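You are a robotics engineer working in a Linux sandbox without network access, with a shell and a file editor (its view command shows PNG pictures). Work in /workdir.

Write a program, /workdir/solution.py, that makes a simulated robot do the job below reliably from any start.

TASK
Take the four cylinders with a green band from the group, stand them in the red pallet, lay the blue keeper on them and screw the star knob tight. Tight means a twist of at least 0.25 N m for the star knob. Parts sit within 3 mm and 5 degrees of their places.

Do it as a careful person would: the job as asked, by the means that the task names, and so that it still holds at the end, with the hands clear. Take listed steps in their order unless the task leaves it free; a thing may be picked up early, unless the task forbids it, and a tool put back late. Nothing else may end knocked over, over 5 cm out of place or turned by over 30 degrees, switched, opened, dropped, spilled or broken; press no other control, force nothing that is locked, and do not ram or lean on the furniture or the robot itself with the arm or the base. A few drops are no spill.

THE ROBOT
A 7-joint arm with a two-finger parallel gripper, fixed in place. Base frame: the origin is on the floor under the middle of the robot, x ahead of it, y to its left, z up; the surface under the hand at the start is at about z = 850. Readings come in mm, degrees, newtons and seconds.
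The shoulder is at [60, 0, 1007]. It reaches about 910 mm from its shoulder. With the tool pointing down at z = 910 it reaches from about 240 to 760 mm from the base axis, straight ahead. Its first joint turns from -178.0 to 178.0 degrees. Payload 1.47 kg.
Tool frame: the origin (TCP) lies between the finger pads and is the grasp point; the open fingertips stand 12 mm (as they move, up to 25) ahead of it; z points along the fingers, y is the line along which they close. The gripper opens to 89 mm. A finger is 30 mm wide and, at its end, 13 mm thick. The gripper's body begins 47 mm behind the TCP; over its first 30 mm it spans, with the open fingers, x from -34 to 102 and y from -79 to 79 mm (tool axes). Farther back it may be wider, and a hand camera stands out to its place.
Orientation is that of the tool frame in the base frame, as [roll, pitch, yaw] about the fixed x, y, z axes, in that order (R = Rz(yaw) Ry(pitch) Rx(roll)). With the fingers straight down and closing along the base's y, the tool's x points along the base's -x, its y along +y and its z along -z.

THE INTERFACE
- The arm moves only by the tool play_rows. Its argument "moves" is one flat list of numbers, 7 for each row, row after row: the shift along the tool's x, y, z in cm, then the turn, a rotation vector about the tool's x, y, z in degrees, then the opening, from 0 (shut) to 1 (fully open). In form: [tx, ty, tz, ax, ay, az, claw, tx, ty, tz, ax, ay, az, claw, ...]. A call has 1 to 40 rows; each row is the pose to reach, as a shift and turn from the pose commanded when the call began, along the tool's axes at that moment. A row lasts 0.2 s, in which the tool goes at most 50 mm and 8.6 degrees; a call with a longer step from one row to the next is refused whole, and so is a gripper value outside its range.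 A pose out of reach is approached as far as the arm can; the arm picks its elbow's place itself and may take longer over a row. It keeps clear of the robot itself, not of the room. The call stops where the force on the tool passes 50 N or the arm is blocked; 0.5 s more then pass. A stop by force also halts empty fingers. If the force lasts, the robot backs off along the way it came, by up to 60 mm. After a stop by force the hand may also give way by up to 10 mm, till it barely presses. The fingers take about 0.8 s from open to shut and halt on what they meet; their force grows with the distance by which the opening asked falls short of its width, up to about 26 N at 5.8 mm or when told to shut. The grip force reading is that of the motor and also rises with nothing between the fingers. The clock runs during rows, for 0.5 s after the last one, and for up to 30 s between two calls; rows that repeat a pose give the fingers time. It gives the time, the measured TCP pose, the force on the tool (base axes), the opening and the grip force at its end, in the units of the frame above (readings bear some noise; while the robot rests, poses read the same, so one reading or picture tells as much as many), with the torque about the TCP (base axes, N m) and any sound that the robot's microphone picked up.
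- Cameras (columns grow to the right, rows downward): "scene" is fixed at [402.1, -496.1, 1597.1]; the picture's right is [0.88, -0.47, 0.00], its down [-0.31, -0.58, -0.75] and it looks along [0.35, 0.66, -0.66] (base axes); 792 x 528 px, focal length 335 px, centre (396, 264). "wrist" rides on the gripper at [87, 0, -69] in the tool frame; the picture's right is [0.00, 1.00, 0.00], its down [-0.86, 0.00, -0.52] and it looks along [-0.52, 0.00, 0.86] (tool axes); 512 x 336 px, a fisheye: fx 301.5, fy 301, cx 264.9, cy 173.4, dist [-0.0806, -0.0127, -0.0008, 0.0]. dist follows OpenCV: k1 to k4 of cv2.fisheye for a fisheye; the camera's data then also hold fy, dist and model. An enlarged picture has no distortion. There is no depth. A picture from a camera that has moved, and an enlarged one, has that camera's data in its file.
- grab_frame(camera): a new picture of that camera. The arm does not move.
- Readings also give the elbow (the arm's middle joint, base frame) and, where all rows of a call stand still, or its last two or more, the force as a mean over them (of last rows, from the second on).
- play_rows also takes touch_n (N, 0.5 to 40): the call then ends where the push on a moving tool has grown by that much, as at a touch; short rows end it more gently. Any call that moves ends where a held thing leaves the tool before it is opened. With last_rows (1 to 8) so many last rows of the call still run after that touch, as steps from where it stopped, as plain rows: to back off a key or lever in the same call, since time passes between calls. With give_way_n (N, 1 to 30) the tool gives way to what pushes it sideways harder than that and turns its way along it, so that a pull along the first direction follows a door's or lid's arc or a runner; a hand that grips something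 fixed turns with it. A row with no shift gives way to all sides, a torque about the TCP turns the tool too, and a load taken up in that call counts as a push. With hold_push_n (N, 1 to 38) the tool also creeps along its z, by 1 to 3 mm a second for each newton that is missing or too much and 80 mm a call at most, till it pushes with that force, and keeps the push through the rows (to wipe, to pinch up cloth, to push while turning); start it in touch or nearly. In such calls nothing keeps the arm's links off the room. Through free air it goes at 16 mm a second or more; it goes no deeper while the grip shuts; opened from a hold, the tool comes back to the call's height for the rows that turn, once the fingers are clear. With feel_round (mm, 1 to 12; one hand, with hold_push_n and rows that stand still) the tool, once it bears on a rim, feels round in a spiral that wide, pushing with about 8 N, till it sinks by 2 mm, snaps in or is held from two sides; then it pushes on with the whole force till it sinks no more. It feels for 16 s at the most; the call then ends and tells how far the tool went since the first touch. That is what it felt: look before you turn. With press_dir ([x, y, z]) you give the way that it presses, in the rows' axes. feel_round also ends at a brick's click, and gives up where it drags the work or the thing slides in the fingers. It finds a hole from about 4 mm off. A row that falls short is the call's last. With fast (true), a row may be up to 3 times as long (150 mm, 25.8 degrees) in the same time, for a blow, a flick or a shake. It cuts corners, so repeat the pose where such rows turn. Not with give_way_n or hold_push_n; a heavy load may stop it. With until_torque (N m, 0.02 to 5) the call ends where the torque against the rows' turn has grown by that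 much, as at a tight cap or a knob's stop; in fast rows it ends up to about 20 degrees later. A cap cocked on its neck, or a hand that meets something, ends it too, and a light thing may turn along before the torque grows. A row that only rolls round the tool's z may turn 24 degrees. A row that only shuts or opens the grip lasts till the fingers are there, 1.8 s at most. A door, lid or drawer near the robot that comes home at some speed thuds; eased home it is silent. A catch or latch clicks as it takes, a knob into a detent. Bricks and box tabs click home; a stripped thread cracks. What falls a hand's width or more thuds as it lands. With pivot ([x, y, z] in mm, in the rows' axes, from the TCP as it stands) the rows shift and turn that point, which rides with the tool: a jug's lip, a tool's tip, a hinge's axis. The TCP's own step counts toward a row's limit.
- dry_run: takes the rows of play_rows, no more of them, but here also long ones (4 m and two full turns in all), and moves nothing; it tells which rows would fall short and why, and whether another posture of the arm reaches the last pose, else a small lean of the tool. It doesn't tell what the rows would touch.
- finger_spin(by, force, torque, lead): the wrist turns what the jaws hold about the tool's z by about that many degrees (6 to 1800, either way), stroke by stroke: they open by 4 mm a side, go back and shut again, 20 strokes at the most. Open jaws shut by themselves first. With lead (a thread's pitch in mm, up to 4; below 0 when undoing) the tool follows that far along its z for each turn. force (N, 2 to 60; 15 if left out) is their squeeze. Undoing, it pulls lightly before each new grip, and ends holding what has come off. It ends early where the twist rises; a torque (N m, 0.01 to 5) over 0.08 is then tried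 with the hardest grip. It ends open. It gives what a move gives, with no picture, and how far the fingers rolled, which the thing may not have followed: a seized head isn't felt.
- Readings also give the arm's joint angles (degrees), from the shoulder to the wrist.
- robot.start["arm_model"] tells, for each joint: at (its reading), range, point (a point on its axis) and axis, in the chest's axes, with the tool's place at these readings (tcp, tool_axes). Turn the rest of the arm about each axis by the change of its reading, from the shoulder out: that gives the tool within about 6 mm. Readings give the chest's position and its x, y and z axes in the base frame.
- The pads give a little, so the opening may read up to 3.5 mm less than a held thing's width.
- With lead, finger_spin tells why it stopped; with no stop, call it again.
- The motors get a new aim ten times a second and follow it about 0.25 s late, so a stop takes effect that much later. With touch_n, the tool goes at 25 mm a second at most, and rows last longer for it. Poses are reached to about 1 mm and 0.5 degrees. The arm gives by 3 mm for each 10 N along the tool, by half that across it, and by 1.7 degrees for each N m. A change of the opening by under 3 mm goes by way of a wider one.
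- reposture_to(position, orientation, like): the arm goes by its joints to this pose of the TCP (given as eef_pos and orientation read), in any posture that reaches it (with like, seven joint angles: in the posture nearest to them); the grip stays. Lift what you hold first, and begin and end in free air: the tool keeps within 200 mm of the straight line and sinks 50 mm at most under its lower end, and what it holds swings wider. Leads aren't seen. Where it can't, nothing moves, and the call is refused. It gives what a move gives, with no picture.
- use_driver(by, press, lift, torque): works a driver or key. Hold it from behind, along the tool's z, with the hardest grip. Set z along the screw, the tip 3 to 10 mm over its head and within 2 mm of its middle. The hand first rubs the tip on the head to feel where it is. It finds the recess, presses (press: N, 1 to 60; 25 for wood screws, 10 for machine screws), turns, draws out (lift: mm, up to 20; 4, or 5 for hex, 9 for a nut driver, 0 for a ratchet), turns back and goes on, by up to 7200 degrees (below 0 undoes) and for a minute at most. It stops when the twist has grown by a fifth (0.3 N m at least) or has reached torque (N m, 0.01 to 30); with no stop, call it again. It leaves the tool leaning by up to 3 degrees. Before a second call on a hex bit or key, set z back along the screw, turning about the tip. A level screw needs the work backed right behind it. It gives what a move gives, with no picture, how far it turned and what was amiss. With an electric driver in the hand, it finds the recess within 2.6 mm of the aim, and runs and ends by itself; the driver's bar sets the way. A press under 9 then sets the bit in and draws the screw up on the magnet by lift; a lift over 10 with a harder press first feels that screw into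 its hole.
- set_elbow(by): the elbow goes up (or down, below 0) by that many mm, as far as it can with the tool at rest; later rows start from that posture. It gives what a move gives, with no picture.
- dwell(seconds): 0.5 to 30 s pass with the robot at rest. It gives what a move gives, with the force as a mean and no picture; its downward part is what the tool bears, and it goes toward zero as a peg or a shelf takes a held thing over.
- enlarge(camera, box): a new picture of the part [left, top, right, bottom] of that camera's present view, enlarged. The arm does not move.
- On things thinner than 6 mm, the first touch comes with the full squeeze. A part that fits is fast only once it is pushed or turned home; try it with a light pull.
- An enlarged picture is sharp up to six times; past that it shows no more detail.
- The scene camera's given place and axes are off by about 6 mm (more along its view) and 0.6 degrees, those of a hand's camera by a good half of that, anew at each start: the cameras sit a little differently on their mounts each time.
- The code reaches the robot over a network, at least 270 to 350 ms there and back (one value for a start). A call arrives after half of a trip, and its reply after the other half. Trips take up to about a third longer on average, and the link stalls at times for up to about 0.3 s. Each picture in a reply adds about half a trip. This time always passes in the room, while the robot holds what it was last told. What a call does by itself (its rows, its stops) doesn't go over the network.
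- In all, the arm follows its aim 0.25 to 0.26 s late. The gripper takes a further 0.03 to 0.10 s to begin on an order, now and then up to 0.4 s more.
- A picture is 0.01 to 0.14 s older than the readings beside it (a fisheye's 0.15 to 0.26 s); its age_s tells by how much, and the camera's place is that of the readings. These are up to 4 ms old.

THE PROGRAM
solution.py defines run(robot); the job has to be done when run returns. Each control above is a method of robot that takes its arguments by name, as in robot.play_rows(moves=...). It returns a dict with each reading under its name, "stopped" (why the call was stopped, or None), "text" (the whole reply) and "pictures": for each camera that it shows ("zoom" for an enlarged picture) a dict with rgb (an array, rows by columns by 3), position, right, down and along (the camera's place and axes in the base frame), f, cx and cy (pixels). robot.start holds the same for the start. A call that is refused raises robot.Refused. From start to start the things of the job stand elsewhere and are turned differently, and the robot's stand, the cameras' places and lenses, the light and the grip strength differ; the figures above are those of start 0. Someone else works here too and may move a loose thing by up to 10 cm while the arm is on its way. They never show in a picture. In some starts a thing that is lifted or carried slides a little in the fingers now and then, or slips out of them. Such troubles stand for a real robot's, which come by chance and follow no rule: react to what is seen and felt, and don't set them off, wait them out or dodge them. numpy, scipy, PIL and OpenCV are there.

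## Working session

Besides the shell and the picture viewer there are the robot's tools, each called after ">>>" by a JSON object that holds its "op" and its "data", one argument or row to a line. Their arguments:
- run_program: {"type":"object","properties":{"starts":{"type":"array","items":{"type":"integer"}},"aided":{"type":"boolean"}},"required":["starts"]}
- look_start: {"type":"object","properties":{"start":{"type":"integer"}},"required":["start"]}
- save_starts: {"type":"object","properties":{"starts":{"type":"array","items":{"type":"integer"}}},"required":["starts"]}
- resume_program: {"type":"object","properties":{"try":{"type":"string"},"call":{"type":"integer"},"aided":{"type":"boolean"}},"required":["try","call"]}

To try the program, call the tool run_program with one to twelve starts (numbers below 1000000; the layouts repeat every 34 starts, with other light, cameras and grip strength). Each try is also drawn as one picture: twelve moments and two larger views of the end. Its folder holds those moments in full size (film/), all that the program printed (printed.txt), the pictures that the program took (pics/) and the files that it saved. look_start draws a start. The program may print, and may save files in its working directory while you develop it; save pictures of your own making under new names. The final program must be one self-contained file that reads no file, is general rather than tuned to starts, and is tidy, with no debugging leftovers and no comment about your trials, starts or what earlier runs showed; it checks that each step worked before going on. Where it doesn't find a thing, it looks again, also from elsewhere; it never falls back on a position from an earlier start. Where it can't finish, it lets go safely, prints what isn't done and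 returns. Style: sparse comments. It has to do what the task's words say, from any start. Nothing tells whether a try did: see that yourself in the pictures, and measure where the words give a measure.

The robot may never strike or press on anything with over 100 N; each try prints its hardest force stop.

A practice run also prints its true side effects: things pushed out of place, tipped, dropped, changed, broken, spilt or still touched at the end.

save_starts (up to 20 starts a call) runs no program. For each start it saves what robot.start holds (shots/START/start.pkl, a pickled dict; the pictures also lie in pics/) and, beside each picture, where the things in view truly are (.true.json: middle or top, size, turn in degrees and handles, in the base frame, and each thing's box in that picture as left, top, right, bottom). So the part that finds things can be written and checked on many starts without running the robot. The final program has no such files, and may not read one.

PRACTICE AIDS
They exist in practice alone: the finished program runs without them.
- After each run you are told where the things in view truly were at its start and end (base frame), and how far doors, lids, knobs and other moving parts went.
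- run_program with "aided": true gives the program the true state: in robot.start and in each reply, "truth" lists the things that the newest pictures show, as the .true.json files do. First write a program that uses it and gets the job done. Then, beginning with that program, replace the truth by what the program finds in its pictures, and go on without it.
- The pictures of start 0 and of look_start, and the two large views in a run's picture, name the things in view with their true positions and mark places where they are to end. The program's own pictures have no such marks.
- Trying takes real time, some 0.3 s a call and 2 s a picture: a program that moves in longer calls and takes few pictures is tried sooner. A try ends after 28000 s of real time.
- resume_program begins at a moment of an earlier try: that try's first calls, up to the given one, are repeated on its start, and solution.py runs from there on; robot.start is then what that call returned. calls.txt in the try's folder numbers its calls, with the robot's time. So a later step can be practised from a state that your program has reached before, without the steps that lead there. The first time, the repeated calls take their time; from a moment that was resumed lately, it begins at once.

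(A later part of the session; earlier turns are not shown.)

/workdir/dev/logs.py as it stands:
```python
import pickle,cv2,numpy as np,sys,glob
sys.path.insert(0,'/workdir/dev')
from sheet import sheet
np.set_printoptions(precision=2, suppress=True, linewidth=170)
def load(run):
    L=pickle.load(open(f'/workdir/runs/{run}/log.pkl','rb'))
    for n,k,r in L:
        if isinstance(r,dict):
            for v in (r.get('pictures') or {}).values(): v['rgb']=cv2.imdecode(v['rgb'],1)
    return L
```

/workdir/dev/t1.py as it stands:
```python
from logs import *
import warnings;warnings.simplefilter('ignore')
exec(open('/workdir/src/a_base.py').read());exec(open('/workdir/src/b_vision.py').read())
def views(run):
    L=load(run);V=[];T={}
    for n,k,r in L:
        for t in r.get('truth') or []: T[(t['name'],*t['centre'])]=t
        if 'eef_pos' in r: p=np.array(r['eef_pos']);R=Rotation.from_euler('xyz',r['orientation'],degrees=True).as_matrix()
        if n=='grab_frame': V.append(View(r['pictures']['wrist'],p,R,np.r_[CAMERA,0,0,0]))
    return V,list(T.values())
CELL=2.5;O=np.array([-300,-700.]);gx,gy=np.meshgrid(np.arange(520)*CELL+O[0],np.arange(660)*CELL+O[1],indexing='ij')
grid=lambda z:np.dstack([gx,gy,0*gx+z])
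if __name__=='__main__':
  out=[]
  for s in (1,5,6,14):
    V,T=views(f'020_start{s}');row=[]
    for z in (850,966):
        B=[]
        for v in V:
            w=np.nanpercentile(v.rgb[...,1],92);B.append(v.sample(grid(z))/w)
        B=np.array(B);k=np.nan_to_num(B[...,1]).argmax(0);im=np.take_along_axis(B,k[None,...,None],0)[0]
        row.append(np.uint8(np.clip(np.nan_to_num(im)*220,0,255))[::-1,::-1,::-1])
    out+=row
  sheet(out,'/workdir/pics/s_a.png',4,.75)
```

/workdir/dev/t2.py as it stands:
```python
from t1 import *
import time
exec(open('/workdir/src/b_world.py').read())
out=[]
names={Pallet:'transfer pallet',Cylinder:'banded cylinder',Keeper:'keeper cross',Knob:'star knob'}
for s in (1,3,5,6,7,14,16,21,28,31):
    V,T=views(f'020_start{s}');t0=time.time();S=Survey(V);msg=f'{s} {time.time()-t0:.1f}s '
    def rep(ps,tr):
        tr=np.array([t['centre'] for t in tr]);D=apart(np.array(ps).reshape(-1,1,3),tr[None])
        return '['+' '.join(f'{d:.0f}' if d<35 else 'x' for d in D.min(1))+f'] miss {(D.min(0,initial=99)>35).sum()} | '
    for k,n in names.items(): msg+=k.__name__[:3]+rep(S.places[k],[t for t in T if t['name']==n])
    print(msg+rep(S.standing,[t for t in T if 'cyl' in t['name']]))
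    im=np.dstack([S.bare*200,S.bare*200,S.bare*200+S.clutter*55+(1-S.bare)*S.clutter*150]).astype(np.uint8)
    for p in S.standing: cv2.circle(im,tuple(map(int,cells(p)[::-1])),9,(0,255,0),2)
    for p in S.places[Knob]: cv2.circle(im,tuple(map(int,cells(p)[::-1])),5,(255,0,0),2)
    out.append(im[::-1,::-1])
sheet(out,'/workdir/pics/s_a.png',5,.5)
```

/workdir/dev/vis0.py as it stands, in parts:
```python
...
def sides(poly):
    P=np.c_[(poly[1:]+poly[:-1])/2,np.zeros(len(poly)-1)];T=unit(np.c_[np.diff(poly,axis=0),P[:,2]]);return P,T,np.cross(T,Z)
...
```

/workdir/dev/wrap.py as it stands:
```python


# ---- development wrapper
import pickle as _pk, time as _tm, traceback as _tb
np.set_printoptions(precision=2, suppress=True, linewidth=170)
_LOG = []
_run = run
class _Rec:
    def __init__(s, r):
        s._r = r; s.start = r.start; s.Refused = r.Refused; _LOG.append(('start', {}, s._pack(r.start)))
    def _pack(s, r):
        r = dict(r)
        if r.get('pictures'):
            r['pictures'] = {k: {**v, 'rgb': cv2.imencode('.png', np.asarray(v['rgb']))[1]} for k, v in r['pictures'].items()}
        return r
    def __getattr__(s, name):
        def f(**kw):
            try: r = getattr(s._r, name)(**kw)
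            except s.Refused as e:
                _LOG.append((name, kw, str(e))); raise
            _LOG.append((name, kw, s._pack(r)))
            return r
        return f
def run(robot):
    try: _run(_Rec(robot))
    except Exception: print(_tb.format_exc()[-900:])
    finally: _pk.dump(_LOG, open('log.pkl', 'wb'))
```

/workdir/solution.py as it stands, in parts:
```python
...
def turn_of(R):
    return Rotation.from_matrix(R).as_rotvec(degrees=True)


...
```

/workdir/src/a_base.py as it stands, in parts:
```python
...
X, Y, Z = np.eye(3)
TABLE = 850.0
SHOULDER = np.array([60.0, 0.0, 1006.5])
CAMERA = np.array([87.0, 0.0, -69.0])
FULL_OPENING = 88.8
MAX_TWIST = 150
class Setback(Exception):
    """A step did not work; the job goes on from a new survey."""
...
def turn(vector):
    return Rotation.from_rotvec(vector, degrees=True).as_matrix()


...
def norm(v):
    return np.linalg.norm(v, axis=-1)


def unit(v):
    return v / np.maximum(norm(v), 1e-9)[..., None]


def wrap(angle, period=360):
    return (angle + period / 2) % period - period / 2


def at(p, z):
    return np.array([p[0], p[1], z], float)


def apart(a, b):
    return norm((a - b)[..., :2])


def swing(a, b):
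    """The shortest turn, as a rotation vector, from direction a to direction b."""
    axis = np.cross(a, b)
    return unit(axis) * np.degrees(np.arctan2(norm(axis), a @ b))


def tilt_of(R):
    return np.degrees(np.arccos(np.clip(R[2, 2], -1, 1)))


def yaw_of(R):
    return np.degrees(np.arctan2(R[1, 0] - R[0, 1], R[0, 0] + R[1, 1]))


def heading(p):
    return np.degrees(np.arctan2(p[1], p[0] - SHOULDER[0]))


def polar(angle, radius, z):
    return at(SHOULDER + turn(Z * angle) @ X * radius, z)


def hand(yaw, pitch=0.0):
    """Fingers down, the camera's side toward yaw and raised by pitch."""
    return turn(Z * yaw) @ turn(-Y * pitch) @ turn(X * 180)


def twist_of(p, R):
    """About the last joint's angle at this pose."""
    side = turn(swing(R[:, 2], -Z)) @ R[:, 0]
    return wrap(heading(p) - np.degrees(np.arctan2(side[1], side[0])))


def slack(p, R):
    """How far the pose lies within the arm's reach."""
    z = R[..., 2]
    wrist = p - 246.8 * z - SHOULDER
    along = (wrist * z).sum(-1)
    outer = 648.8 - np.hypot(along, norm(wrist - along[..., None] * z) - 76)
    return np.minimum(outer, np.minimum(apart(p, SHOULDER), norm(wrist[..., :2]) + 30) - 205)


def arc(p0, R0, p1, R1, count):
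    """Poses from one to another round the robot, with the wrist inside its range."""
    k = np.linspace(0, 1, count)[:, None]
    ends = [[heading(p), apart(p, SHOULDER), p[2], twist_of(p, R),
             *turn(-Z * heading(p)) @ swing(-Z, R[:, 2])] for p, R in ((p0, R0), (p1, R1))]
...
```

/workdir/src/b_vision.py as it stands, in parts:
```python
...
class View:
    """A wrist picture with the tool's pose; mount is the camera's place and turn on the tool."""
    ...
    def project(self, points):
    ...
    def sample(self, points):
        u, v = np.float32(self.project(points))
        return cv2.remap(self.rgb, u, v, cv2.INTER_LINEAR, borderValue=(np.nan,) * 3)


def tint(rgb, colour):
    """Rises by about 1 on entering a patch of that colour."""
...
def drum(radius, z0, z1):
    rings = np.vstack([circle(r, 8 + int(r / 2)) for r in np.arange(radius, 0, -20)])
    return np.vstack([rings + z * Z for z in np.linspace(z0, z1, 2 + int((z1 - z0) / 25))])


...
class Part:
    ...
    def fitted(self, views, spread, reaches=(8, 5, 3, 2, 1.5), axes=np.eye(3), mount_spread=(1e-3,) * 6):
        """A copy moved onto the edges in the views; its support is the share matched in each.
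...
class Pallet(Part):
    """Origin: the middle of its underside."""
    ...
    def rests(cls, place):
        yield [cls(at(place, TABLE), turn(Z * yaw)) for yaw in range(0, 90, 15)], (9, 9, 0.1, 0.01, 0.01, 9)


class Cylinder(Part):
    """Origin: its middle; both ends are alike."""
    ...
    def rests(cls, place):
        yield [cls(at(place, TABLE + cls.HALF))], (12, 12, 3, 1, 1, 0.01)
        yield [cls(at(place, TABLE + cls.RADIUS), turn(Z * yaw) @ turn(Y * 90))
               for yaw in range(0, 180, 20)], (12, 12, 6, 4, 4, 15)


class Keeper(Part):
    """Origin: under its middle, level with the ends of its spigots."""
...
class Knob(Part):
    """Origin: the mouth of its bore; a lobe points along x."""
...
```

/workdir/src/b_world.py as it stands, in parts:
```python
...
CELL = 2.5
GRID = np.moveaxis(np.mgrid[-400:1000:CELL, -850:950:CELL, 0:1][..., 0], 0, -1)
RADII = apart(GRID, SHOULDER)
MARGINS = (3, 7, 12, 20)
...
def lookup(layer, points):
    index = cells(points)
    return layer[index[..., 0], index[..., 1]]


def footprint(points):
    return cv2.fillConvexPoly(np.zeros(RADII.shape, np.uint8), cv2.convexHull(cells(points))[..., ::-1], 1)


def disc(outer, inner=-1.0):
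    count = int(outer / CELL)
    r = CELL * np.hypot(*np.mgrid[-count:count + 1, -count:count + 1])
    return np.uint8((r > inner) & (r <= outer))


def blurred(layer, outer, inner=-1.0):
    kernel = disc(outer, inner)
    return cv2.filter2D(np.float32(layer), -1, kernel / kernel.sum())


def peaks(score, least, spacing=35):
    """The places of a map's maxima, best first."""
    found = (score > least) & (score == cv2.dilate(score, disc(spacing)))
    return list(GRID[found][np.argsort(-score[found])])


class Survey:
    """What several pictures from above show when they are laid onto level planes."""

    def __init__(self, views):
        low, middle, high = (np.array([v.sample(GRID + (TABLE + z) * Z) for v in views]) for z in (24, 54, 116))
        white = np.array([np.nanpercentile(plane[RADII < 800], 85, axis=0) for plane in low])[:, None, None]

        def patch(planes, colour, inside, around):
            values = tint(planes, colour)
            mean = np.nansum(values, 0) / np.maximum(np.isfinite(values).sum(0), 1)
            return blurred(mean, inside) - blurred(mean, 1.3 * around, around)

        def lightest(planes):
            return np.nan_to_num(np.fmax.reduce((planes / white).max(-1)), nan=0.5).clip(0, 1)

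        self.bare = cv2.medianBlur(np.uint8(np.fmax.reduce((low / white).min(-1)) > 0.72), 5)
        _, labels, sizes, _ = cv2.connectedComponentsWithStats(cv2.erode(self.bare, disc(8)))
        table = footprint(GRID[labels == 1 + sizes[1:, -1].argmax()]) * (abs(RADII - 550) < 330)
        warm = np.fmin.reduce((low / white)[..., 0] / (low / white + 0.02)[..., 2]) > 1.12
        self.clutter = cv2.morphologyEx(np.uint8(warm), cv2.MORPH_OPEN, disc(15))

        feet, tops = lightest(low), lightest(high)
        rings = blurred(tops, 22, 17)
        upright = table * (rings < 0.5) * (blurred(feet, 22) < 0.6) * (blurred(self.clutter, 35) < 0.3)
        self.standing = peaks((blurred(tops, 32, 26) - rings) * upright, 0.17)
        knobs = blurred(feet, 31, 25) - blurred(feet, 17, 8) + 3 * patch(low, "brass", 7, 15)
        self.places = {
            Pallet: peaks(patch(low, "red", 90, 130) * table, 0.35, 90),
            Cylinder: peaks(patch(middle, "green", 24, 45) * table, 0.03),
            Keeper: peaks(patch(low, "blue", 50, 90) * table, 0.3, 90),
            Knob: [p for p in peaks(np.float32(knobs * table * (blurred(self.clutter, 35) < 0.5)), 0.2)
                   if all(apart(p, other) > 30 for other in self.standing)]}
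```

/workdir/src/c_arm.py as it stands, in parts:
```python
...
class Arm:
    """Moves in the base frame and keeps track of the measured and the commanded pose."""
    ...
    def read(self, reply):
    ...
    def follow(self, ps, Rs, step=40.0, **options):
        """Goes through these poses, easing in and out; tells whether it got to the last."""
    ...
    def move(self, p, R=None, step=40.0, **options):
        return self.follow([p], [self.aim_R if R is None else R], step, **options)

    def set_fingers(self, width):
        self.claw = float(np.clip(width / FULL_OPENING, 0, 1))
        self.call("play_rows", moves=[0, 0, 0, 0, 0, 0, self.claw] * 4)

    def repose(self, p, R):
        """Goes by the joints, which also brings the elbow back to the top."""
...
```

View /workdir/pics/s_a.png

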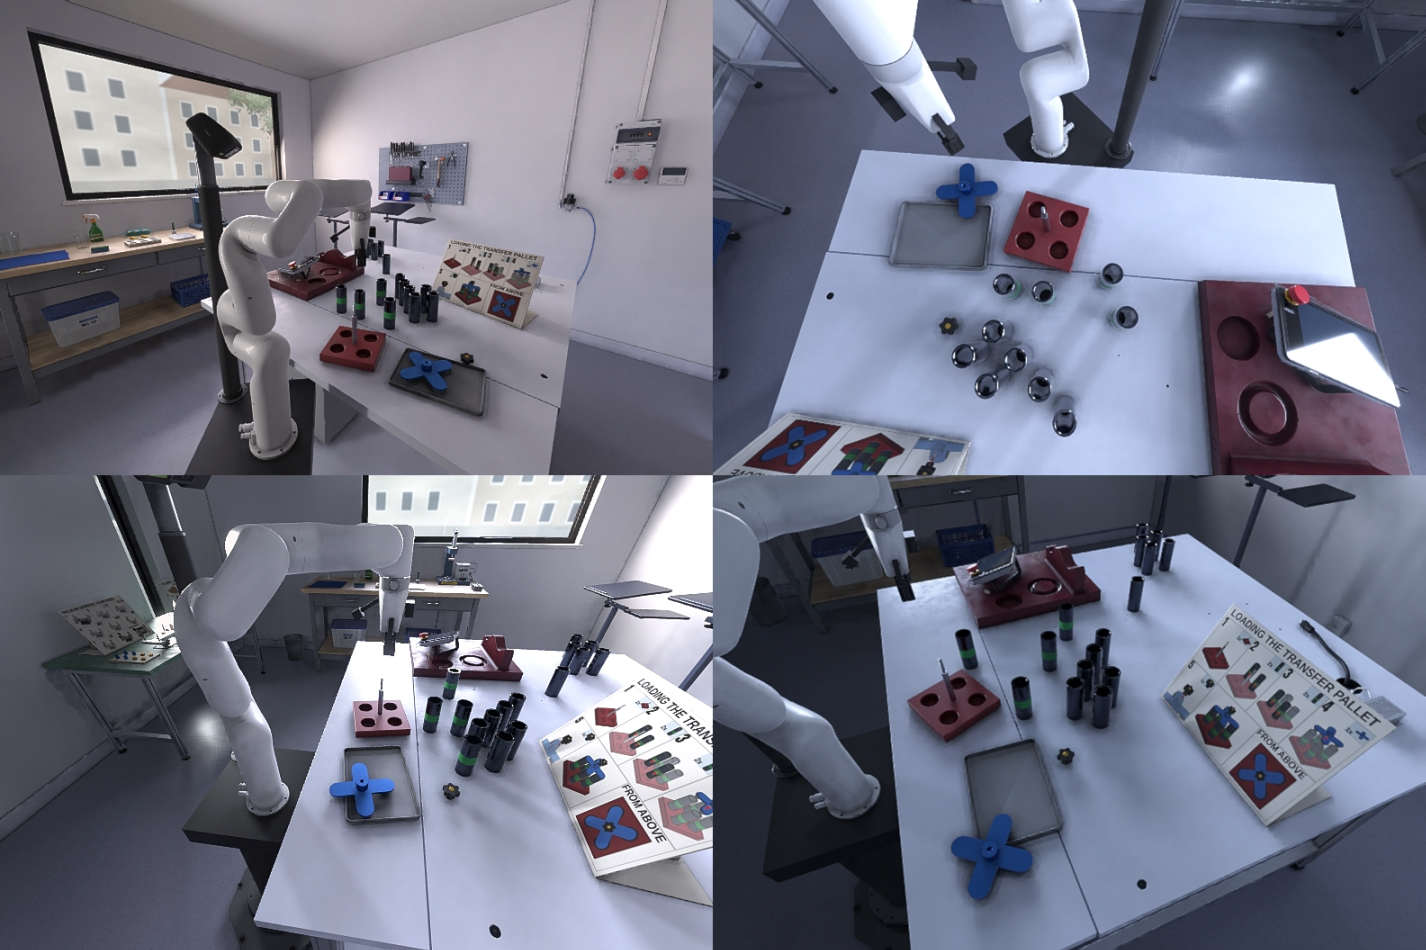

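```bash
cd /workdir; python - <<'E'
s=open('src/a_base.py').read()
i=s.index('def tilt_of')
s=s[:i]+'''def tilt_of(R):
    return np.degrees(np.arccos(np.clip(R[..., 2, 2], -1, 1)))


def yaw_of(R):
    return np.degrees(np.arctan2(R[..., 1, 0] - R[..., 0, 1], R[..., 0, 0] + R[..., 1, 1]))


def heading(p):
    return np.degrees(np.arctan2(p[..., 1], p[..., 0] - SHOULDER[0]))


def polar(angle, radius, z):
    return at(SHOULDER + turn(Z * angle) @ X * radius, z)


def hand(yaw, pitch=0.0):
    """Fingers down, the camera's side toward yaw and raised by pitch."""
    return turn(Z * yaw) @ turn(-Y * pitch) @ DOWN


def twist_of(p, R):
    """About the last joint's angle at this pose."""
    return wrap(heading(p) - yaw_of(R @ DOWN))


def slack(p, R):
    """How far the pose lies within the arm's reach."""
    z = R[..., 2]
    wrist = p - 246.8 * z - SHOULDER
    along = (wrist * z).sum(-1)
    outer = 648.8 - np.hypot(along, norm(wrist - along[..., None] * z) - 76)
    return np.minimum(outer, np.minimum(apart(p, SHOULDER), norm(wrist[..., :2]) + 30) - 205)


def arc(p0, R0, p1, R1, bulge, count=36):
    """Poses round the robot that keep the wrist in range, bent by bulge (heading, radius)."""
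    k = np.linspace(0, 1, count)[:, None]
    ends = [[heading(p), apart(p, SHOULDER), p[2], twist_of(p, R),
             *turn(-Z * heading(p)) @ swing(-Z, R[:, 2])] for p, R in ((p0, R0), (p1, R1))]
    way = (1 - k) * ends[0] + k * ends[1]
    way[:, :2] += np.sin(np.pi * k) * bulge
    about = turn(way[:, :1] * Z)
    ps = about[:, :, 0] * way[:, 1:2] + way[:, 2:3] * Z + at(SHOULDER, 0)
    return ps, about @ turn(way[:, 4:]) @ turn(-way[:, 3:4] * Z) @ DOWN
'''
s=s.replace('TABLE = 850.0','DOWN = np.diag([1.0, -1.0, -1.0])\nTABLE = 850.0')
open('src/a_base.py','w').write(s)

s=open('src/b_world.py').read()
i=s.index('class Survey')
s=s[:i]+'''class Survey:
    """What several pictures from above show when they are laid onto level planes."""

    def __init__(self, views):
        foot, low, middle, high = (np.array([v.sample(GRID + (TABLE + z) * Z) for v in views])
                                   for z in (6, 24, 56, 112))
        white = np.array([np.nanpercentile(plane[RADII < 800], 85, axis=0) for plane in low])[:, None, None]

        def mean(layers, weights=1.0):
            return np.nansum(layers * weights, 0) / ((np.isfinite(layers) * weights).sum(0) + 1e-3)

        def patch(planes, colour, inside, around):
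            layer = mean(tint(planes, colour))
            return blurred(layer, inside) - blurred(layer, 1.3 * around, around)

        def darkness(planes):
            return np.clip((0.62 - (planes / white)[..., ::2].max(-1)) / 0.25, 0, 1)

        self.bare = cv2.medianBlur(np.uint8(np.fmax.reduce((foot / white).min(-1)) > 0.72), 5)
        table = footprint(GRID[cv2.erode(self.bare, disc(20)) > 0]) * (abs(RADII - 550) < 330)
        warm = np.fmin.reduce((foot / white)[..., 0] / (foot / white + 0.02)[..., 2]) > 1.12
        self.clutter = cv2.morphologyEx(np.uint8(warm), cv2.MORPH_OPEN, disc(15))

        # The tubes mirror the table when seen from steeply above, so slanting views count most.
        slant = np.array([np.clip(apart(GRID, v.eye) / 200, 0.2, 1) ** 4 for v in views])
        solid = np.min([darkness(planes) for planes in (foot, middle, high)], axis=0)
        self.tall = blurred(mean(solid, slant), 20) * table
        self.standing = peaks(np.float32(self.tall), 0.5)

        dark = np.nan_to_num(np.fmin.reduce(darkness(low)), nan=0.5)
        knobs = blurred(dark, 17, 8) - blurred(dark, 31, 25) + 3 * patch(low, "brass", 7, 15)
        knobs *= table * (blurred(self.clutter, 35) < 0.5) * (self.tall < 0.4)
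        self.places = {Pallet: peaks(patch(low, "red", 90, 130) * table, 0.3, 90),
                       Cylinder: peaks(patch(middle, "green", 24, 45) * table, 0.03, 45),
                       Keeper: peaks(patch(low, "blue", 50, 90) * table, 0.3, 90),
                       Knob: peaks(knobs, 0.3)}


def box(xs, ys, zs, spacing=12):
    axes = [np.linspace(a, b, 2 + int(abs(b - a) / spacing)) for a, b in (xs, ys, zs)]
    return np.array([p for p in product(*axes) if any(v in (a[0], a[-1]) for v, a in zip(p, axes))])


def gripper(opening):
    """Points on the hand, in the tool frame."""
    inner, tip = opening / 2, np.interp(opening, [30, 47, 89], [23.5, 21, 12])
    finger = np.vstack([box((-15, 15), (inner, inner + 14), (-15, tip)),
                        box((-17, 17), (inner, inner + 28), (-47, -15))])
    return np.vstack([finger, finger * (1, -1, 1), box((-34, 34), (-79, 79), (-85, -47)),
                      box((34, 105), (-30, 30), (-95, -48)), box((-42, 42), (-45, 45), (-230, -85), 30)])


class Ground:
    """The heights of all that stands on the table, widened by each of the MARGINS."""

    def __init__(self, solids, clutter):
        top = np.float32(TABLE + 150 * clutter)
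        for points in solids:
            top = np.maximum(top, footprint(points) * np.float32(points[:, 2].max()))
        wide = [cv2.dilate(top, disc(margin)) for margin in MARGINS]
        self.layers = np.dstack([w + (w > TABLE) * margin / 2 for w, margin in zip(wide, MARGINS)])

    def shortfall(self, ps, Rs, cloud):
        """How far each pose has to rise for the cloud to clear everything, for each margin."""
        points = ps[:, None] + cloud @ Rs.transpose(0, 2, 1)
        return (lookup(self.layers, points) - points[..., 2:]).max(1)

    def cost(self, ps, Rs, cloud, lift):
        """Of working at each pose, coming from lift above it."""
        room = (self.shortfall(ps, Rs, cloud) < 0).sum(1)
        twist = abs(twist_of(ps, Rs)) / MAX_TWIST
        reach = np.minimum(slack(ps, Rs), slack(ps + lift * Z, Rs))
        cost = np.array([np.inf, 14, 6, 2, 0])[room] + twist ** 4 + np.clip(20 - reach, 0, 20) / 8
        return np.where((twist < 1) & (reach > 4), cost, np.inf)

    def route(self, p0, R0, p1, R1, cloud, low):
        """A way above everything; a low one keeps a load close over the table."""
        best = np.inf, None, None
        for bulge in sorted(product((0, -9, 9, -18, 18), (0, -60, 60, -130, 130, -210)), key=lambda b: norm(b)):
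            ps, Rs = arc(p0, R0, p1, R1, bulge)
            rises = self.shortfall(ps, Rs, cloud) + (26 if low else 12)
            along = np.r_[0, np.cumsum(apart(ps[1:], ps[:-1]))]
            for rise, penalty in zip(rises.T, (900, 400, 120, 0)):
                z = ps[:, 2] + (rise if low else np.maximum(rise, 0))
                z = (z - 1.5 * np.maximum(abs(along[:, None] - along) - 15, 0)).max(1)
                way = np.c_[ps[:, :2], z]
                cost = penalty + along[-1] + abs(np.diff(np.r_[p0[2], z, p1[2]])).sum() + low * 3 * z.mean()
                if cost < best[0] and slack(way, Rs).min() > 2 and heading(way).max() < 110:
                    best = cost, way, Rs
        if best[1] is None:
            raise Setback("there is no free way within reach")
        return best[1:]
'''
open('src/b_world.py','w').write(s)
E
cat >> src/c_arm.py <<'E'

    def look(self, point=None, size=0.0):
        """The whole picture, or an enlarged one that reaches by size round a point."""
        if point is None:
            picture = self.robot.grab_frame(camera="wrist")["pictures"]["wrist"]
            self.lens = View(picture, self.p, self.R, self.mount)
            return self.lens
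        middle = np.array(self.lens.project(self.lens.p + self.lens.R @ self.R.T @ (point - self.p)))
        half = size * self.lens.picture["f"] / norm(point - self.p - self.R @ CAMERA)
        corners = np.clip([middle - half, middle + half], 0, self.lens.rgb.shape[1::-1])
        if (corners[1] - corners[0]).min() < half / 2:
            raise Setback("the place to look at is out of view")
        picture = self.robot.enlarge(camera="wrist", box=corners.ravel().tolist())["pictures"]["zoom"]
        return View(picture, self.p, self.R, self.mount)
E
cat > src/d_job.py <<'E'


# ---------------------------------------------------------------- the job

SWEEP = ((90, 480), (50, 480), (10, 480), (-30, 480))
STATIONS = ((48, 560), (38, 380), (16, 560), (0, 380), (-16, 560), (-38, 380), (-48, 560))
SPINS = [turn(Z * yaw) for yaw in range(0, 360, 10)]
DETOUR = 25.0
TIGHT = 0.4


class Job:
    def __init__(self, robot):
        self.arm = Arm(robot)
        self.chance = np.random.default_rng(1)
        self.middle = self.pallet = self.ground = self.held = None
        self.calibrated = False
        self.loaded = []
        self.remaining = "the cylinders, the keeper and the knob"

    # ---- looking

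    def overlook(self, angle, radius, z=1370.0, pitch=31.0):
        angle = np.clip(angle, -75, 100)
        R = hand(angle, pitch)
        self.arm.repose(polar(angle, radius, z) - R @ CAMERA, R)

    def scan(self, stations):
        views = []
        for angle, radius in stations:
            self.overlook(angle, radius)
            views.append(self.arm.look())
        return Survey(views)

    def survey(self):
        self.arm.set_fingers(FULL_OPENING)
        if self.middle is None:
            places = self.scan(SWEEP).places
            angles = [heading(p) for p in places[Pallet][:1] + places[Keeper][:1] + places[Cylinder][:3]]
            if not angles:
                raise Setback("no part is in view")
            self.middle = (min(angles) + max(angles)) / 2
        shift = self.chance.uniform(-1, 1, 2) * (7, 20)
        self.map = self.scan([(self.middle + angle + shift[0], radius + shift[1]) for angle, radius in STATIONS])

    def inspect(self, place, size):
        """Enlarged views of a place from three sides."""
        distance = apart(place, SHOULDER)
        radius = np.clip(distance, 390, 560)
        views = []
        for side in np.array([-1, 0, 1]) * 230 / radius:
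            pitch = 31 + np.degrees(np.arctan2(distance * np.cos(side) - radius, 1320 - place[2]))
            self.overlook(heading(place) + np.degrees(side), radius, 1320, np.clip(pitch, 12, 40))
            views.append(self.arm.look(place, size))
        return views

    @staticmethod
    def identify(kind, place, views):
        """The best fit among the ways that this kind of part can rest."""
        best = kind(place)
        for guesses, spread in kind.rests(place):
            rough = [guess.fitted(views, spread, (14, 9, 5, 3)) for guess in guesses]
            rough.sort(key=lambda part: -part.support.mean())
            best = max([best] + [part.fitted(views, spread, (3, 2, 1.5)) for part in rough[:3]],
                       key=lambda part: part.support.mean())
            if best.support.mean() > 0.65:
                break
        return best

    def find(self, kind, places):
        for place in places[:4]:
            place = at(place, TABLE + (45 if kind is Cylinder else 20))
            part = self.identify(kind, place, self.inspect(place, kind.SIZE))
            if part.seen and not any(apart(part.t, other.t) < 10 for other in self.loaded if type(other) is kind):
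                return part
        raise Setback(f"the {kind.NAME} was not found")

    def seats(self, kind):
        pallet = self.pallet
        if kind is Cylinder:
            return [Cylinder(pallet.t + pallet.R @ p + (Pallet.FLOOR + Cylinder.HALF) * Z) for p in Pallet.POCKETS]
        return [kind(pallet.t + (Keeper.SEAT + Keeper.TOP * (kind is Knob)) * Z, pallet.R)]

    def review(self):
        """Finds the pallet and what sits in its places."""
        for place in self.map.places[Pallet][:3]:
            views = self.inspect(at(place, TABLE + 70), Pallet.SIZE)
            pallet = self.identify(Pallet, place, views)
            if pallet.seen:
                break
        else:
            raise Setback("the pallet was not found")
        known = self.pallet
        if not known or apart(known.t, pallet.t) > 2 or abs(wrap(yaw_of(known.R) - yaw_of(pallet.R), 90)) > 1.5:
            self.pallet = pallet
        self.loaded = [seat for seat in self.seats(Keeper) if self.sits(seat, views)]
        self.loaded += [seat for seat in self.seats(Cylinder) if self.loaded or self.sits(seat, views)]
        return views

    @staticmethod
    def sits(seat, views):
        part = seat.fitted(views, (3, 3, 5, 1.5, 1.5, 3))
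        return part.seen and norm(part.t - seat.t) < 4 and tilt_of(part.R) < 4

    def calibrate(self, views):
        """Finds the camera's true mount from views of the pallet with the wrist turned all round."""
        angle = heading(self.pallet.t)
        place = polar(angle, np.clip(apart(self.pallet.t, SHOULDER), 250, 615), TABLE + 235)
        for twist in (135, 45, -45, -135):
            self.travel(place, hand(angle - twist))
            views.append(self.arm.look(self.pallet.t + 27 * Z, 140))
        before = self.arm.mount.copy()
        pallet = self.pallet.fitted(views, (5, 5, 0.1, 0.01, 0.01, 3), (10, 6, 4, 2.5, 1.5, 1.5),
                                    mount_spread=(4, 4, 4, 0.4, 0.4, 0.4))
        if np.median(pallet.support) < 0.5:
            self.arm.mount[:] = before
            raise Setback("the views of the pallet do not agree")
        self.pallet, self.calibrated = pallet, True
        self.withdraw()

    def chart(self, parts=(), without=None):
        """The ground with the pallet, the standing tubes and these parts on it."""
        outline = self.pallet.solids()[0]
        near_pallet = cv2.dilate(footprint(outline), disc(15))
        tubes = [Cylinder(at(p, TABLE + Cylinder.HALF)) for p in self.map.standing
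                 if not lookup(near_pallet, p) and (without is None or apart(p, without.t) > 30)]
        solids = [s for part in (self.pallet, *self.loaded, *tubes, *parts) for s in part.solids()]
        keepers = [at(p, TABLE) for p in self.map.places[Keeper][:1] if not isinstance(without, Keeper)]
        knobs = [at(p, TABLE) for p in self.map.places[Knob][:1] if not isinstance(without, Knob)]
        solids += [p + drum(85, 0, 46) for p in keepers if not lookup(near_pallet, p)]
        solids += [p + drum(22, 0, 35) for p in knobs if not lookup(near_pallet, p)]
        return Ground(solids, self.map.clutter * (1 - cv2.dilate(near_pallet, disc(25))))

    # ---- moving

    def in_hand(self):
        return type(self.held)(self.arm.p + self.arm.R @ self.held.t, self.arm.R @ self.held.R)

    def take_on(self, part):
        self.held = type(part)((part.t - self.arm.p) @ self.arm.R, self.arm.R.T @ part.R)

    def travel(self, p, R):
        arm = self.arm
        cloud = np.vstack([gripper(arm.opening)] + (self.held.solids() if self.held else []))
        ps, Rs = self.ground.route(arm.aim_p, arm.aim_R, p, R, cloud, low=bool(self.held))
        if ps[0, 2] > arm.aim_p[2] + 3:
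            self.require(arm.move(ps[0], step=12), "rising")
        if self.held:
            self.require(arm.follow([*ps[1:], p], [*Rs[1:], R], 20, touch_n=4), "carrying")
        else:
            self.require(arm.follow([*ps[1:], p], [*Rs[1:], R], 30), "travelling")

    def require(self, done, doing):
        if not done:
            raise Setback(f"stopped while {doing}: {self.arm.reply['stopped'] or 'out of reach'}")

    def withdraw(self):
        """Takes the empty hand straight up from the work, then to where it can move freely."""
        arm = self.arm
        if arm.p[2] < TABLE + 290:
            angle = np.clip(heading(arm.p), -75, 100)
            self.travel(polar(angle, np.clip(apart(arm.p, SHOULDER), 350, 540), TABLE + 310), hand(angle))

    def settle(self, p, R):
        for _ in range(3):
            self.require(self.arm.move(p, R, step=10), "aligning")
            if norm(self.arm.p - p) < 0.8:
                break

    # ---- picking up

    @staticmethod
    def grasps(part):
        """Tool poses that hold the part, each with the part as it then lies in the hand."""
        kind = type(part)
        ends = [part.R] + ([part.R @ DOWN] if kind is Cylinder else [])
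        for R in [R for R in ends if kind is not Cylinder or tilt_of(R) < 120]:
            axis, tilt = R[:, 2], tilt_of(R)
            if 20 < tilt < 160:
                yaws = np.degrees(np.arctan2(axis[1], axis[0])) + np.array([0, 180])
            else:
                yaws = np.degrees(np.arctan2(R[1, 0], R[0, 0])) + np.arange(0, 360, 60 if kind is Knob else 10)
            hold = part.t + axis * (8 if kind is Knob and tilt > 120 else kind.HOLD)
            floor = TABLE + 2
            if kind is Keeper or kind is Knob and tilt > 160:
                floor = part.solids()[0][:, 2].max() - 2 * (kind is Keeper)
            for yaw in yaws:
                level = np.degrees(np.arctan2(-axis @ turn(Z * yaw) @ X, axis[2]))
                for pitch in level % 5 + np.arange(-60, 60, 5):
                    if tilt < 20 and abs(pitch) > 35:
                        continue
                    tool = hand(yaw, pitch)
                    p = hold - kind.DEPTH * tool[:, 2]
                    lowest = p[2] + 23.5 * tool[2, 2] - 15 * abs(tool[2, 0])
                    p = p + max(0, floor + 1 - lowest) * Z
                    yield p, tool, pitch, wrap(level - pitch), kind((part.t - p) @ tool, tool.T @ R)

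    def placings(self, held, goals, lift):
        """The tool poses that bring the held part to each goal, and their costs."""
        Rs = np.array([goal.R @ held.R.T for goal in goals])
        ps = np.array([goal.t for goal in goals]) - Rs @ held.t
        costs = self.ground.cost(ps, Rs, gripper(held.WIDTH + 14), lift)
        return ps, Rs, costs - np.array([apart(goal.t, SHOULDER) for goal in goals]) / 40

    def choose_grasp(self, part, goals):
        options = list(self.grasps(part))
        ps, Rs, pitches, slants, helds = zip(*options)
        ps, Rs, pitches, slants = np.array(ps), np.array(Rs), np.array(pitches), np.array(slants)
        costs = self.ground.cost(ps, Rs, gripper(part.WIDTH + 22), 70) + (pitches / 22) ** 2 + (slants / 18) ** 2
        costs += self.chance.uniform(0, 0.5, len(costs))
        onward = {}
        for slant in np.unique(np.round(slants[np.isfinite(costs)])):
            held = helds[np.flatnonzero(np.round(slants) == slant)[0]]
            onward[slant] = np.inf if slant and type(part) is Knob else self.placings(held, goals, 65)[2].min()
        if not onward:
            raise Setback(f"the {part.NAME} cannot be gripped where it is")
        limit = DETOUR - max(apart(goal.t, SHOULDER) for goal in goals) / 40
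        best = np.argmin(costs + [min(onward.get(slant, np.inf), limit) for slant in np.round(slants)])
        return ps[best], Rs[best], helds[best]

    def pick(self, part, goals):
        arm = self.arm
        self.ground = self.chart(without=part)
        p, R, held = self.choose_grasp(part, goals)
        clear, self.ground = self.ground, self.chart([part], without=part)
        arm.set_fingers(part.WIDTH + 22)
        top = np.vstack(part.solids())[:, 2].max()
        above = at(p, top + 40)
        self.travel(above, R)
        part = type(part)(p + R @ held.t, R @ held.R)
        closer = part.fitted([arm.look(part.t, part.SIZE)], (4, 4, 0.7, 0.7, 0.7, 4))
        if closer.support[0] < 0.45:
            raise Setback(f"the {part.NAME} is no longer where it was")
        if type(part) is Knob:
            R = turn(Z * yaw_of(closer.R @ part.R.T)) @ R
        p = closer.t - R @ held.t
        self.settle(at(p, above[2]), R)
        self.require(arm.move(p, R, step=5, touch_n=4), f"reaching for the {part.NAME}")
        self.take_on(closer)
        self.held.t[1] = held.t[1]
        arm.set_fingers(0)
        if not arm.holding:
            raise Setback(f"the fingers closed beside the {part.NAME}")
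        self.ground = clear
        self.require(arm.move(arm.aim_p + 26 * Z, step=6), "lifting")
        self.examine()

    def examine(self):
        """Measures how the part lies between the fingers now."""
        arm = self.arm
        if not arm.holding:
            raise Setback(f"the {self.held.NAME} has left the fingers")
        part = self.in_hand()
        view = arm.look(part.t, 75 if type(part) is Knob else 130)
        best = part
        for angle in (0, 12, -12, 25, -25, 45, -45):
            R = turn(arm.R[:, 1] * angle)
            guess = type(part)(arm.p + R @ (part.t - arm.p), R @ part.R)
            fit = guess.fitted([view], (5, 0.4, 5, 0.7, 6, 3), (12, 8, 5, 3, 2, 1.5), axes=arm.R)
            best = max(best, fit, key=lambda part: part.support[0])
            if best.support[0] > 0.5:
                break
        if best.support[0] > 0.3:
            self.take_on(best)
        return view

    # ---- setting down

    def release(self):
        arm, part = self.arm, self.in_hand()
        arm.set_fingers(arm.opening + 15)
        self.held = None
        self.ground = self.chart([part], without=part)
        self.rise(np.vstack(part.solids())[:, 2].max() + 35)

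    def rise(self, z):
        arm = self.arm
        while z > arm.aim_p[2] and slack(at(arm.aim_p, z), arm.aim_R) < 2:
            z -= 3
        if z > arm.aim_p[2]:
            self.require(arm.move(at(arm.aim_p, z), step=10), "rising")

    def set_aside(self):
        """Stands the held part on a free spot, as nearly upright as the hand can turn it."""
        arm, held = self.arm, self.held
        part = self.in_hand()
        room = cv2.distanceTransform(self.map.bare, cv2.DIST_L2, 5) * CELL - norm(held.SOLIDS[0][:, :2]).max()
        merit = np.minimum(room, 70) * 3 - apart(GRID, part.t) - 3 * np.maximum(abs(RADII - 480) - 140, 0)
        spots = peaks(np.float32(np.where(room > 15, merit, -1e4)), -1e3, 50)[:5]
        side = unit(at(arm.R[:, 1], 0))
        upright = turn(swing(part.R[:, 2], Z)) @ part.R
        for tilt in (0, 10, -10, 60, -60, 75, -75, 90, -90):
            R = turn(side * tilt) @ upright
            low = (np.vstack(held.SOLIDS) @ R.T)[:, 2].min()
            goals = [type(held)(at(spot, TABLE - low + 4), spin @ R) for spot in spots for spin in SPINS]
            if not goals:
                break
            ps, Rs, costs = self.placings(held, goals, 65)
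            costs += apart(ps, arm.p) / 25 + abs(twist_of(ps, Rs) - twist_of(arm.p, arm.R)) / 100
            costs[tilt_of(Rs @ DOWN) > 62] = np.inf
            if np.isfinite(costs.min()):
                p, R = ps[costs.argmin()], Rs[costs.argmin()]
                self.travel(p + 22 * Z, R)
                self.examine()
                if not tilt:
                    R = turn(swing(self.in_hand().R[:, 2], Z)) @ arm.R
                    self.require(arm.move(arm.aim_p, R, step=10), "aligning")
                arm.move(p - 16 * Z, R, step=1.5, touch_n=4)
                return self.release()
        raise Setback(f"there is no free spot for the {held.NAME}")

    def insert(self, kind, goals, entry, push):
        """Takes the held part to the best goal and lowers it in; tells whether it could."""
        arm = self.arm
        ps, Rs, costs = self.placings(self.held, goals, 65)
        best = costs.argmin()
        if not np.isfinite(costs[best]) or kind is Knob and tilt_of(self.held.R @ DOWN) > 6:
            return False
        goal = goals[best]
        self.travel(ps[best] + (entry + 12) * Z, Rs[best])
        for nudge in (0 * X, 0 * X, X, -X, Y, -Y):
            view = self.examine()
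            pallet = self.pallet.fitted([view], (1, 1, 0.01, 0.01, 0.01, 0.5), (6, 4, 2.5, 1.5))
            if kind is Cylinder:
                if pallet.support[0] < 0.12:
                    raise Setback("the pallet is no longer where it was")
                goal = kind(pallet.t + pallet.R @ self.pallet.R.T @ (goal.t - self.pallet.t), goal.R)
                self.pallet = pallet
            R = goal.R @ self.held.R.T
            p = goal.t - R @ self.held.t + 1.5 * R @ nudge
            self.settle(p + (entry + 5) * Z, R)
            arm.move(p - 4 * Z, R, step=1.5, touch_n=push)
            self.examine()
            if self.in_hand().t[2] < goal.t[2] + 4:
                return True
            self.require(arm.move(p + (entry + 12) * Z, R, step=6), "backing out")
        raise Setback(f"the {kind.NAME} does not go into its place")

    # ---- the steps

    def load(self, kind, places, seats, spins, entry, push):
        goals = [kind(seat.t, spin @ seat.R) for seat in seats for spin in spins]
        self.pick(self.find(kind, places), goals)
        if self.insert(kind, goals, entry, push):
            return True
        self.set_aside()
        return False

    def advance(self):
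        """Does the next step that the pallet needs; tells whether the job is finished."""
        self.survey()
        views = self.review()
        self.ground = self.chart()
        if not self.calibrated:
            self.calibrate(views)
        empty = [seat for seat in self.seats(Cylinder) if all(apart(seat.t, other.t) > 5 for other in self.loaded)]
        if empty:
            self.remaining = f"{len(empty)} cylinder(s), the keeper and the knob"
            places = [p for p in self.map.places[Cylinder] if all(apart(p, seat.t) > 40 for seat in self.loaded)]
            places[:len(empty)] = sorted(places[:len(empty)], key=lambda p: apart(p, SHOULDER))
            if self.load(Cylinder, places, empty, SPINS, Pallet.TOP - Pallet.FLOOR, 12):
                self.release()
        elif len(self.loaded) == 4:
            self.remaining = "the keeper and the knob"
            if self.load(Keeper, self.map.places[Keeper], self.seats(Keeper), SPINS[::9], Pallet.STUD - Keeper.SEAT, 8):
                self.release()
        else:
            self.remaining = "the knob"
            return self.fasten(views)
        return False

    def fasten(self, views):
        seat = Knob(self.pallet.t + (Pallet.STUD - 6) * Z)
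        if self.load(Knob, self.map.places[Knob], [seat], SPINS, 6, 3):
            return True
        return False

    def recover(self):
        """Leaves the hand empty and clear of the work."""
        arm = self.arm
        if self.held and arm.holding:
            self.examine()
            self.set_aside()
        self.held = None
        if arm.claw == 0:
            arm.set_fingers(70)
        self.rise(TABLE + 160)


def run(robot):
    job = Job(robot)
    for _ in range(14):
        try:
            job.recover()
            job.withdraw()
            if job.advance():
                print("Done: four cylinders and the keeper are on the pallet, and the knob is tight.")
                return
        except Setback as setback:
            print(f"Setback: {setback}.")
    print(f"Not done: {job.remaining}.")
E
cat > build.sh <<'E'
#!/bin/bash
cd /workdir
cat src/a_base.py src/b_vision.py src/b_world.py src/c_arm.py src/d_job.py > src/all.py
if [ "$1" = final ]; then cp src/all.py solution.py; else cat src/all.py $@ dev/wrap.py > solution.py; fi
python -m py_compile solution.py
E
chmod +x build.sh; ./build.sh; wc solution.py
```

```text
 1019  5566 45140 solution.py
```

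```bash
cd /workdir; python - <<'E'
s=open('src/d_job.py').read()
s=s.replace("self.middle = self.pallet = self.ground = self.held = None","self.middle = self.map = self.pallet = self.held = None\n        self.ground = Ground([], 0 * RADII)")
open('src/d_job.py','w').write(s)
s=open('dev/wrap.py').read()
s=s.replace("def run(robot):","""import sys as _sys
_TR = []; _N = {'Pallet': 'transfer pallet', 'Cylinder': 'banded cylinder', 'Keeper': 'keeper cross', 'Knob': 'star knob'}
_UP = {'Pallet': 86, 'Cylinder': 0, 'Keeper': 20, 'Knob': 15.2}; _PER = {'Pallet': 90, 'Cylinder': 1e-9, 'Keeper': 90, 'Knob': 60}
def _t(*a): _TR.append(f'#{len(_LOG) - 1} ' + ' '.join(map(str, a)))
def _desc(p):
    k = type(p).__name__; c = p.t + p.R[:, 2] * _UP[k]; s = f'{k} {p.t.round(1)} tilt {tilt_of(p.R):.1f} sup {p.support.round(2)}'
    T = [t for e in _LOG[-3:] if isinstance(e[2], dict) for t in e[2].get('truth') or [] if t['name'] == _N[k]][::-1]
    if T:
        t = min(T, key=lambda t: norm(c - t['centre']) // 15); s += f" err {(c - t['centre']).round(1)} yaw {wrap(yaw_of(p.R) - t['yaw'], _PER[k]):.1f} ttilt {t['tilt']}"
    return s
def _hook(cls, name, show):
    f = cls.__dict__[name]; st = isinstance(f, staticmethod); g = f.__func__ if st else f
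    def h(*a, **k):
        who = _sys._getframe(1).f_code.co_name; r = g(*a, **k); m = show(r, who, *a, **k)
        if m: _t(name, m)
        return r
    setattr(cls, name, staticmethod(h) if st else h)
if 'Job' in globals():
    _hook(Part, 'fitted', lambda r, who, *a, **k: None if who in ('identify', '<listcomp>') or who == 'sits' and r.support.max() < .35 else who + ' ' + _desc(r))
    _hook(Job, 'identify', lambda r, who, *a: _desc(r))
    _hook(Job, 'calibrate', lambda r, who, s, *a: f'{s.arm.mount.round(2)}')
    _hook(Job, 'take_on', lambda r, who, s, *a: f'{s.held.t.round(1)} axis {turn_of(turn(swing(-Z, s.held.R[:, 2]))).round(1)} open {s.arm.opening}')
    _hook(Job, 'choose_grasp', lambda r, who, s, *a: f'{r[0].round(0)} r {apart(r[0], SHOULDER):.0f} twist {twist_of(r[0], r[1]):.0f} lean {tilt_of(r[1] @ DOWN):.0f}')
    _hook(Ground, 'route', lambda r, who, s, *a, **k: f'to {r[0][-1].round(0)} z {r[0][:, 2].min():.0f}..{r[0][:, 2].max():.0f} len {apart(r[0][1:], r[0][:-1]).sum():.0f} twist {twist_of(r[0][-1], r[1][-1]):.0f}' if k['low'] else None)
    _hook(Arm, 'call', lambda r, who, s, c, **k: f"{c} t={r['time_s']:.0f} p={s.p.round(1)} F={r['contact_force']} T={r['ft_torque']} o={r['opening']} {(r['stopped'] or '')[:45]}" if r['stopped'] or 'touch_n' in k or c == 'finger_spin' else None)
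    _print = print
    def print(*a): _t('PRINT', *a); _print(*a)
def run(robot):""")
s=s.replace("finally: _pk.dump(_LOG, open('log.pkl', 'wb'))","finally:\n        _pk.dump(_LOG, open('log.pkl', 'wb')); open('trace.txt', 'w').write('\\n'.join(_TR) + '\\n')")
open('dev/wrap.py','w').write(s)
E
./build.sh; cat > dev/t3.py <<'E'
import sys,time;sys.path.insert(0,'/workdir')
from logs import *
import solution as S
from solution import *
import t1
V,T=t1.views('020_start1')
V=[View(v.picture,v.p,v.R,v.mount) for v in V]
class Rb:
    start=load('020_start1')[0][2]
j=Job(Rb);t0=time.time();j.map=Survey(V);print(time.time()-t0,{k.__name__:len(v) for k,v in j.map.places.items()},len(j.map.standing))
j.pallet=j.identify(Pallet,j.map.places[Pallet][0],V[:2]);print(j.pallet.t,j.pallet.support,time.time()-t0)
for kind in (Cylinder,Keeper,Knob):
    part=j.identify(kind,j.map.places[kind][0],V[:3]);print(part.t,part.support,time.time()-t0)
    j.ground=j.chart(without=part)
    goals=[kind(s.t,sp@s.R) for s in j.seats(kind) for sp in SPINS]
    p,R,held=j.choose_grasp(part,goals);print(p,twist_of(p,R),held.t,time.time()-t0,len(gripper(50)))
    ps,Rs,c=j.placings(held,goals,65);b=c.argmin();print(ps[b],c[b],twist_of(ps[b],Rs[b]))
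    w=j.ground.route(p,R,ps[b]+27*Z,Rs[b],np.vstack([gripper(47)]+held.solids()),low=True);print(w[0][::7],time.time()-t0)
E
cd dev; python t3.py
```

```text
4.288224220275879 {'Pallet': 2, 'Cylinder': 5, 'Keeper': 1, 'Knob': 11} 91
[190.87 304.3  850.01] [0.9  0.81] 4.681601285934448
[549.59 355.45 908.24] [0.56 0.37 0.45] 5.45669150352478
[549.65 355.85 939.22] -3.994490277706916 [ 2.44  0.28 30.89] 6.324311017990112 796
[203.28 366.98 952.  ] -9.842462324880453 -1.3536709577322767
[[ 549.65  355.85  966.21]
 [ 508.17  340.8   966.18]
 [ 455.91  338.31  966.13]
 [ 386.04  350.22  966.09]
 [ 298.55  365.23 1003.05]
 [ 203.28  366.98 1003.01]] 6.716746091842651
[470.2   33.06 856.34] [0.   0.   0.95] 6.980282783508301
[466.82  32.84 906.05] -143.5214320755806 [ 9.54  1.97 48.87] 7.487052917480469 796
[ 193.37  306.91 1017.71] -6.2813323365549305 2.2238880238551246
[[ 466.82   32.84 1057.03]
 [ 410.72   72.66 1057.16]
 [ 360.68  114.31 1051.38]
 [ 316.88  168.06 1062.93]
 [ 266.69  236.46 1103.34]
 [ 193.37  306.91 1107.71]] 7.918928861618042
[588.3  295.44 849.01] [0.51 0.92 0.82] 8.172713994979858
[588.61 295.37 886.01] 77.75367263433475 [ 0.    0.19 37.  ] 8.319143533706665 796
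[ 190.91  304.21 1045.01] -8.274672553720372 42.8506154227297
[[ 588.61  295.37  956.77]
 [ 586.1   257.95  944.68]
 [ 552.23  251.72  983.12]
 [ 469.97  282.69 1025.27]
 [ 338.45  316.19  954.41]
 [ 190.91  304.21 1095.01]] 8.657151937484741
```

```bash
cd /workdir; python - <<'E'
s=open('src/b_world.py').read()
s=s.replace('''    found = (score > least) & (score == cv2.dilate(score, disc(spacing)))
    return list(GRID[found][np.argsort(-score[found])])
''','''    found = (score > least) & (score == cv2.dilate(score, disc(spacing / 2)))
    places = []
    for p in GRID[found][np.argsort(-score[found])]:
        if all(apart(p, other) > spacing for other in places):
            places.append(p)
    return places
''')
open('src/b_world.py','w').write(s)
s=open('dev/t2.py').read()
s=s.replace("im=np.dstack([S.bare*200,S.bare*200,S.bare*200+S.clutter*55+(1-S.bare)*S.clutter*150]).astype(np.uint8)","im=np.dstack([S.tall*250,S.tall*250,S.tall*250*0+S.bare*70+S.clutter*150]).astype(np.uint8)").replace("(0,255,0),2","(0,0,255),1").replace("(255,0,0),2","(0,255,255),2").replace("im[::-1,::-1]","im[::-1,::-1][40:440,40:560]").replace("5,.5)","4,.9)").replace("(1,3,5,6,7,14,16,21,28,31)","(1,3,5,6,14,16,21,28)")
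open('dev/t2.py','w').write(s)
E
cd dev; python t2.py
```

```text
1 3.6s Pal[2 x] miss 0 | Cyl[9 4 4 4 x x x] miss 0 | Kee[6] miss 0 | Kno[4 x x x x x x x x x x x] miss 0 | [x x 10 3 3 x 2 x 1 4 6 3 x x 5 x x] miss 0 | 
3 4.0s Pal[4 x] miss 0 | Cyl[17 13 15 x] miss 1 | Kee[4] miss 0 | Kno[2 x x x x x x x x x x x x x x x x x x x x x] miss 0 | [x x x 3 x 4 x x 3 3 4 5 x x 7 x x x] miss 0 | 
5 3.6s Pal[4 x x] miss 0 | Cyl[15 14 10 5 x] miss 0 | Kee[3] miss 0 | Kno[4 x x x x x x x x x x x x x x x x x] miss 0 | [x x 6 9 6 8 6 x 10 7 5 x 0 x x] miss 0 | 
6 3.7s Pal[3 x] miss 0 | Cyl[10 11 19 x] miss 1 | Kee[3] miss 0 | Kno[4 x x x x x x x x x x x x x x x x x x x x x x x x x x] miss 0 | [x x x x x x x 7 x x x x x 7 11 x x x x 9 x] miss 0 | 
14 3.3s Pal[3 x] miss 0 | Cyl[4 7 6 8] miss 0 | Kee[6] miss 0 | Kno[7 x x x x x x x x x x x x x x] miss 0 | [x x x x x x x 11 x 5 x 6 6 10 8 x x x x x] miss 0 | 
16 3.2s Pal[4 x x x] miss 0 | Cyl[13 7] miss 2 | Kee[6] miss 0 | Kno[6 x x x x x x x x x x x x x x x x x x] miss 0 | [x x 8 2 6 6 9 x 7 4 x x x 9 20 x] miss 0 | 
21 3.3s Pal[1 x x x] miss 0 | Cyl[4 6 4 7 x] miss 0 | Kee[3] miss 0 | Kno[8 x x x x x x x x x x x x x x x] miss 0 | [x x x x 2 x 2 x 3 5 11 2 x x 10 x x x x x x x x x x] miss 0 | 
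28 3.0s Pal[2 x] miss 0 | Cyl[11 20 23 15 x] miss 0 | Kee[2] miss 0 | Kno[2 x x x x x x x x x x x x x x x x x x x x x x x x] miss 0 | [x x x x x x x x 3 x 2 3 2 1 x x x x x x x] miss 0 | 
```

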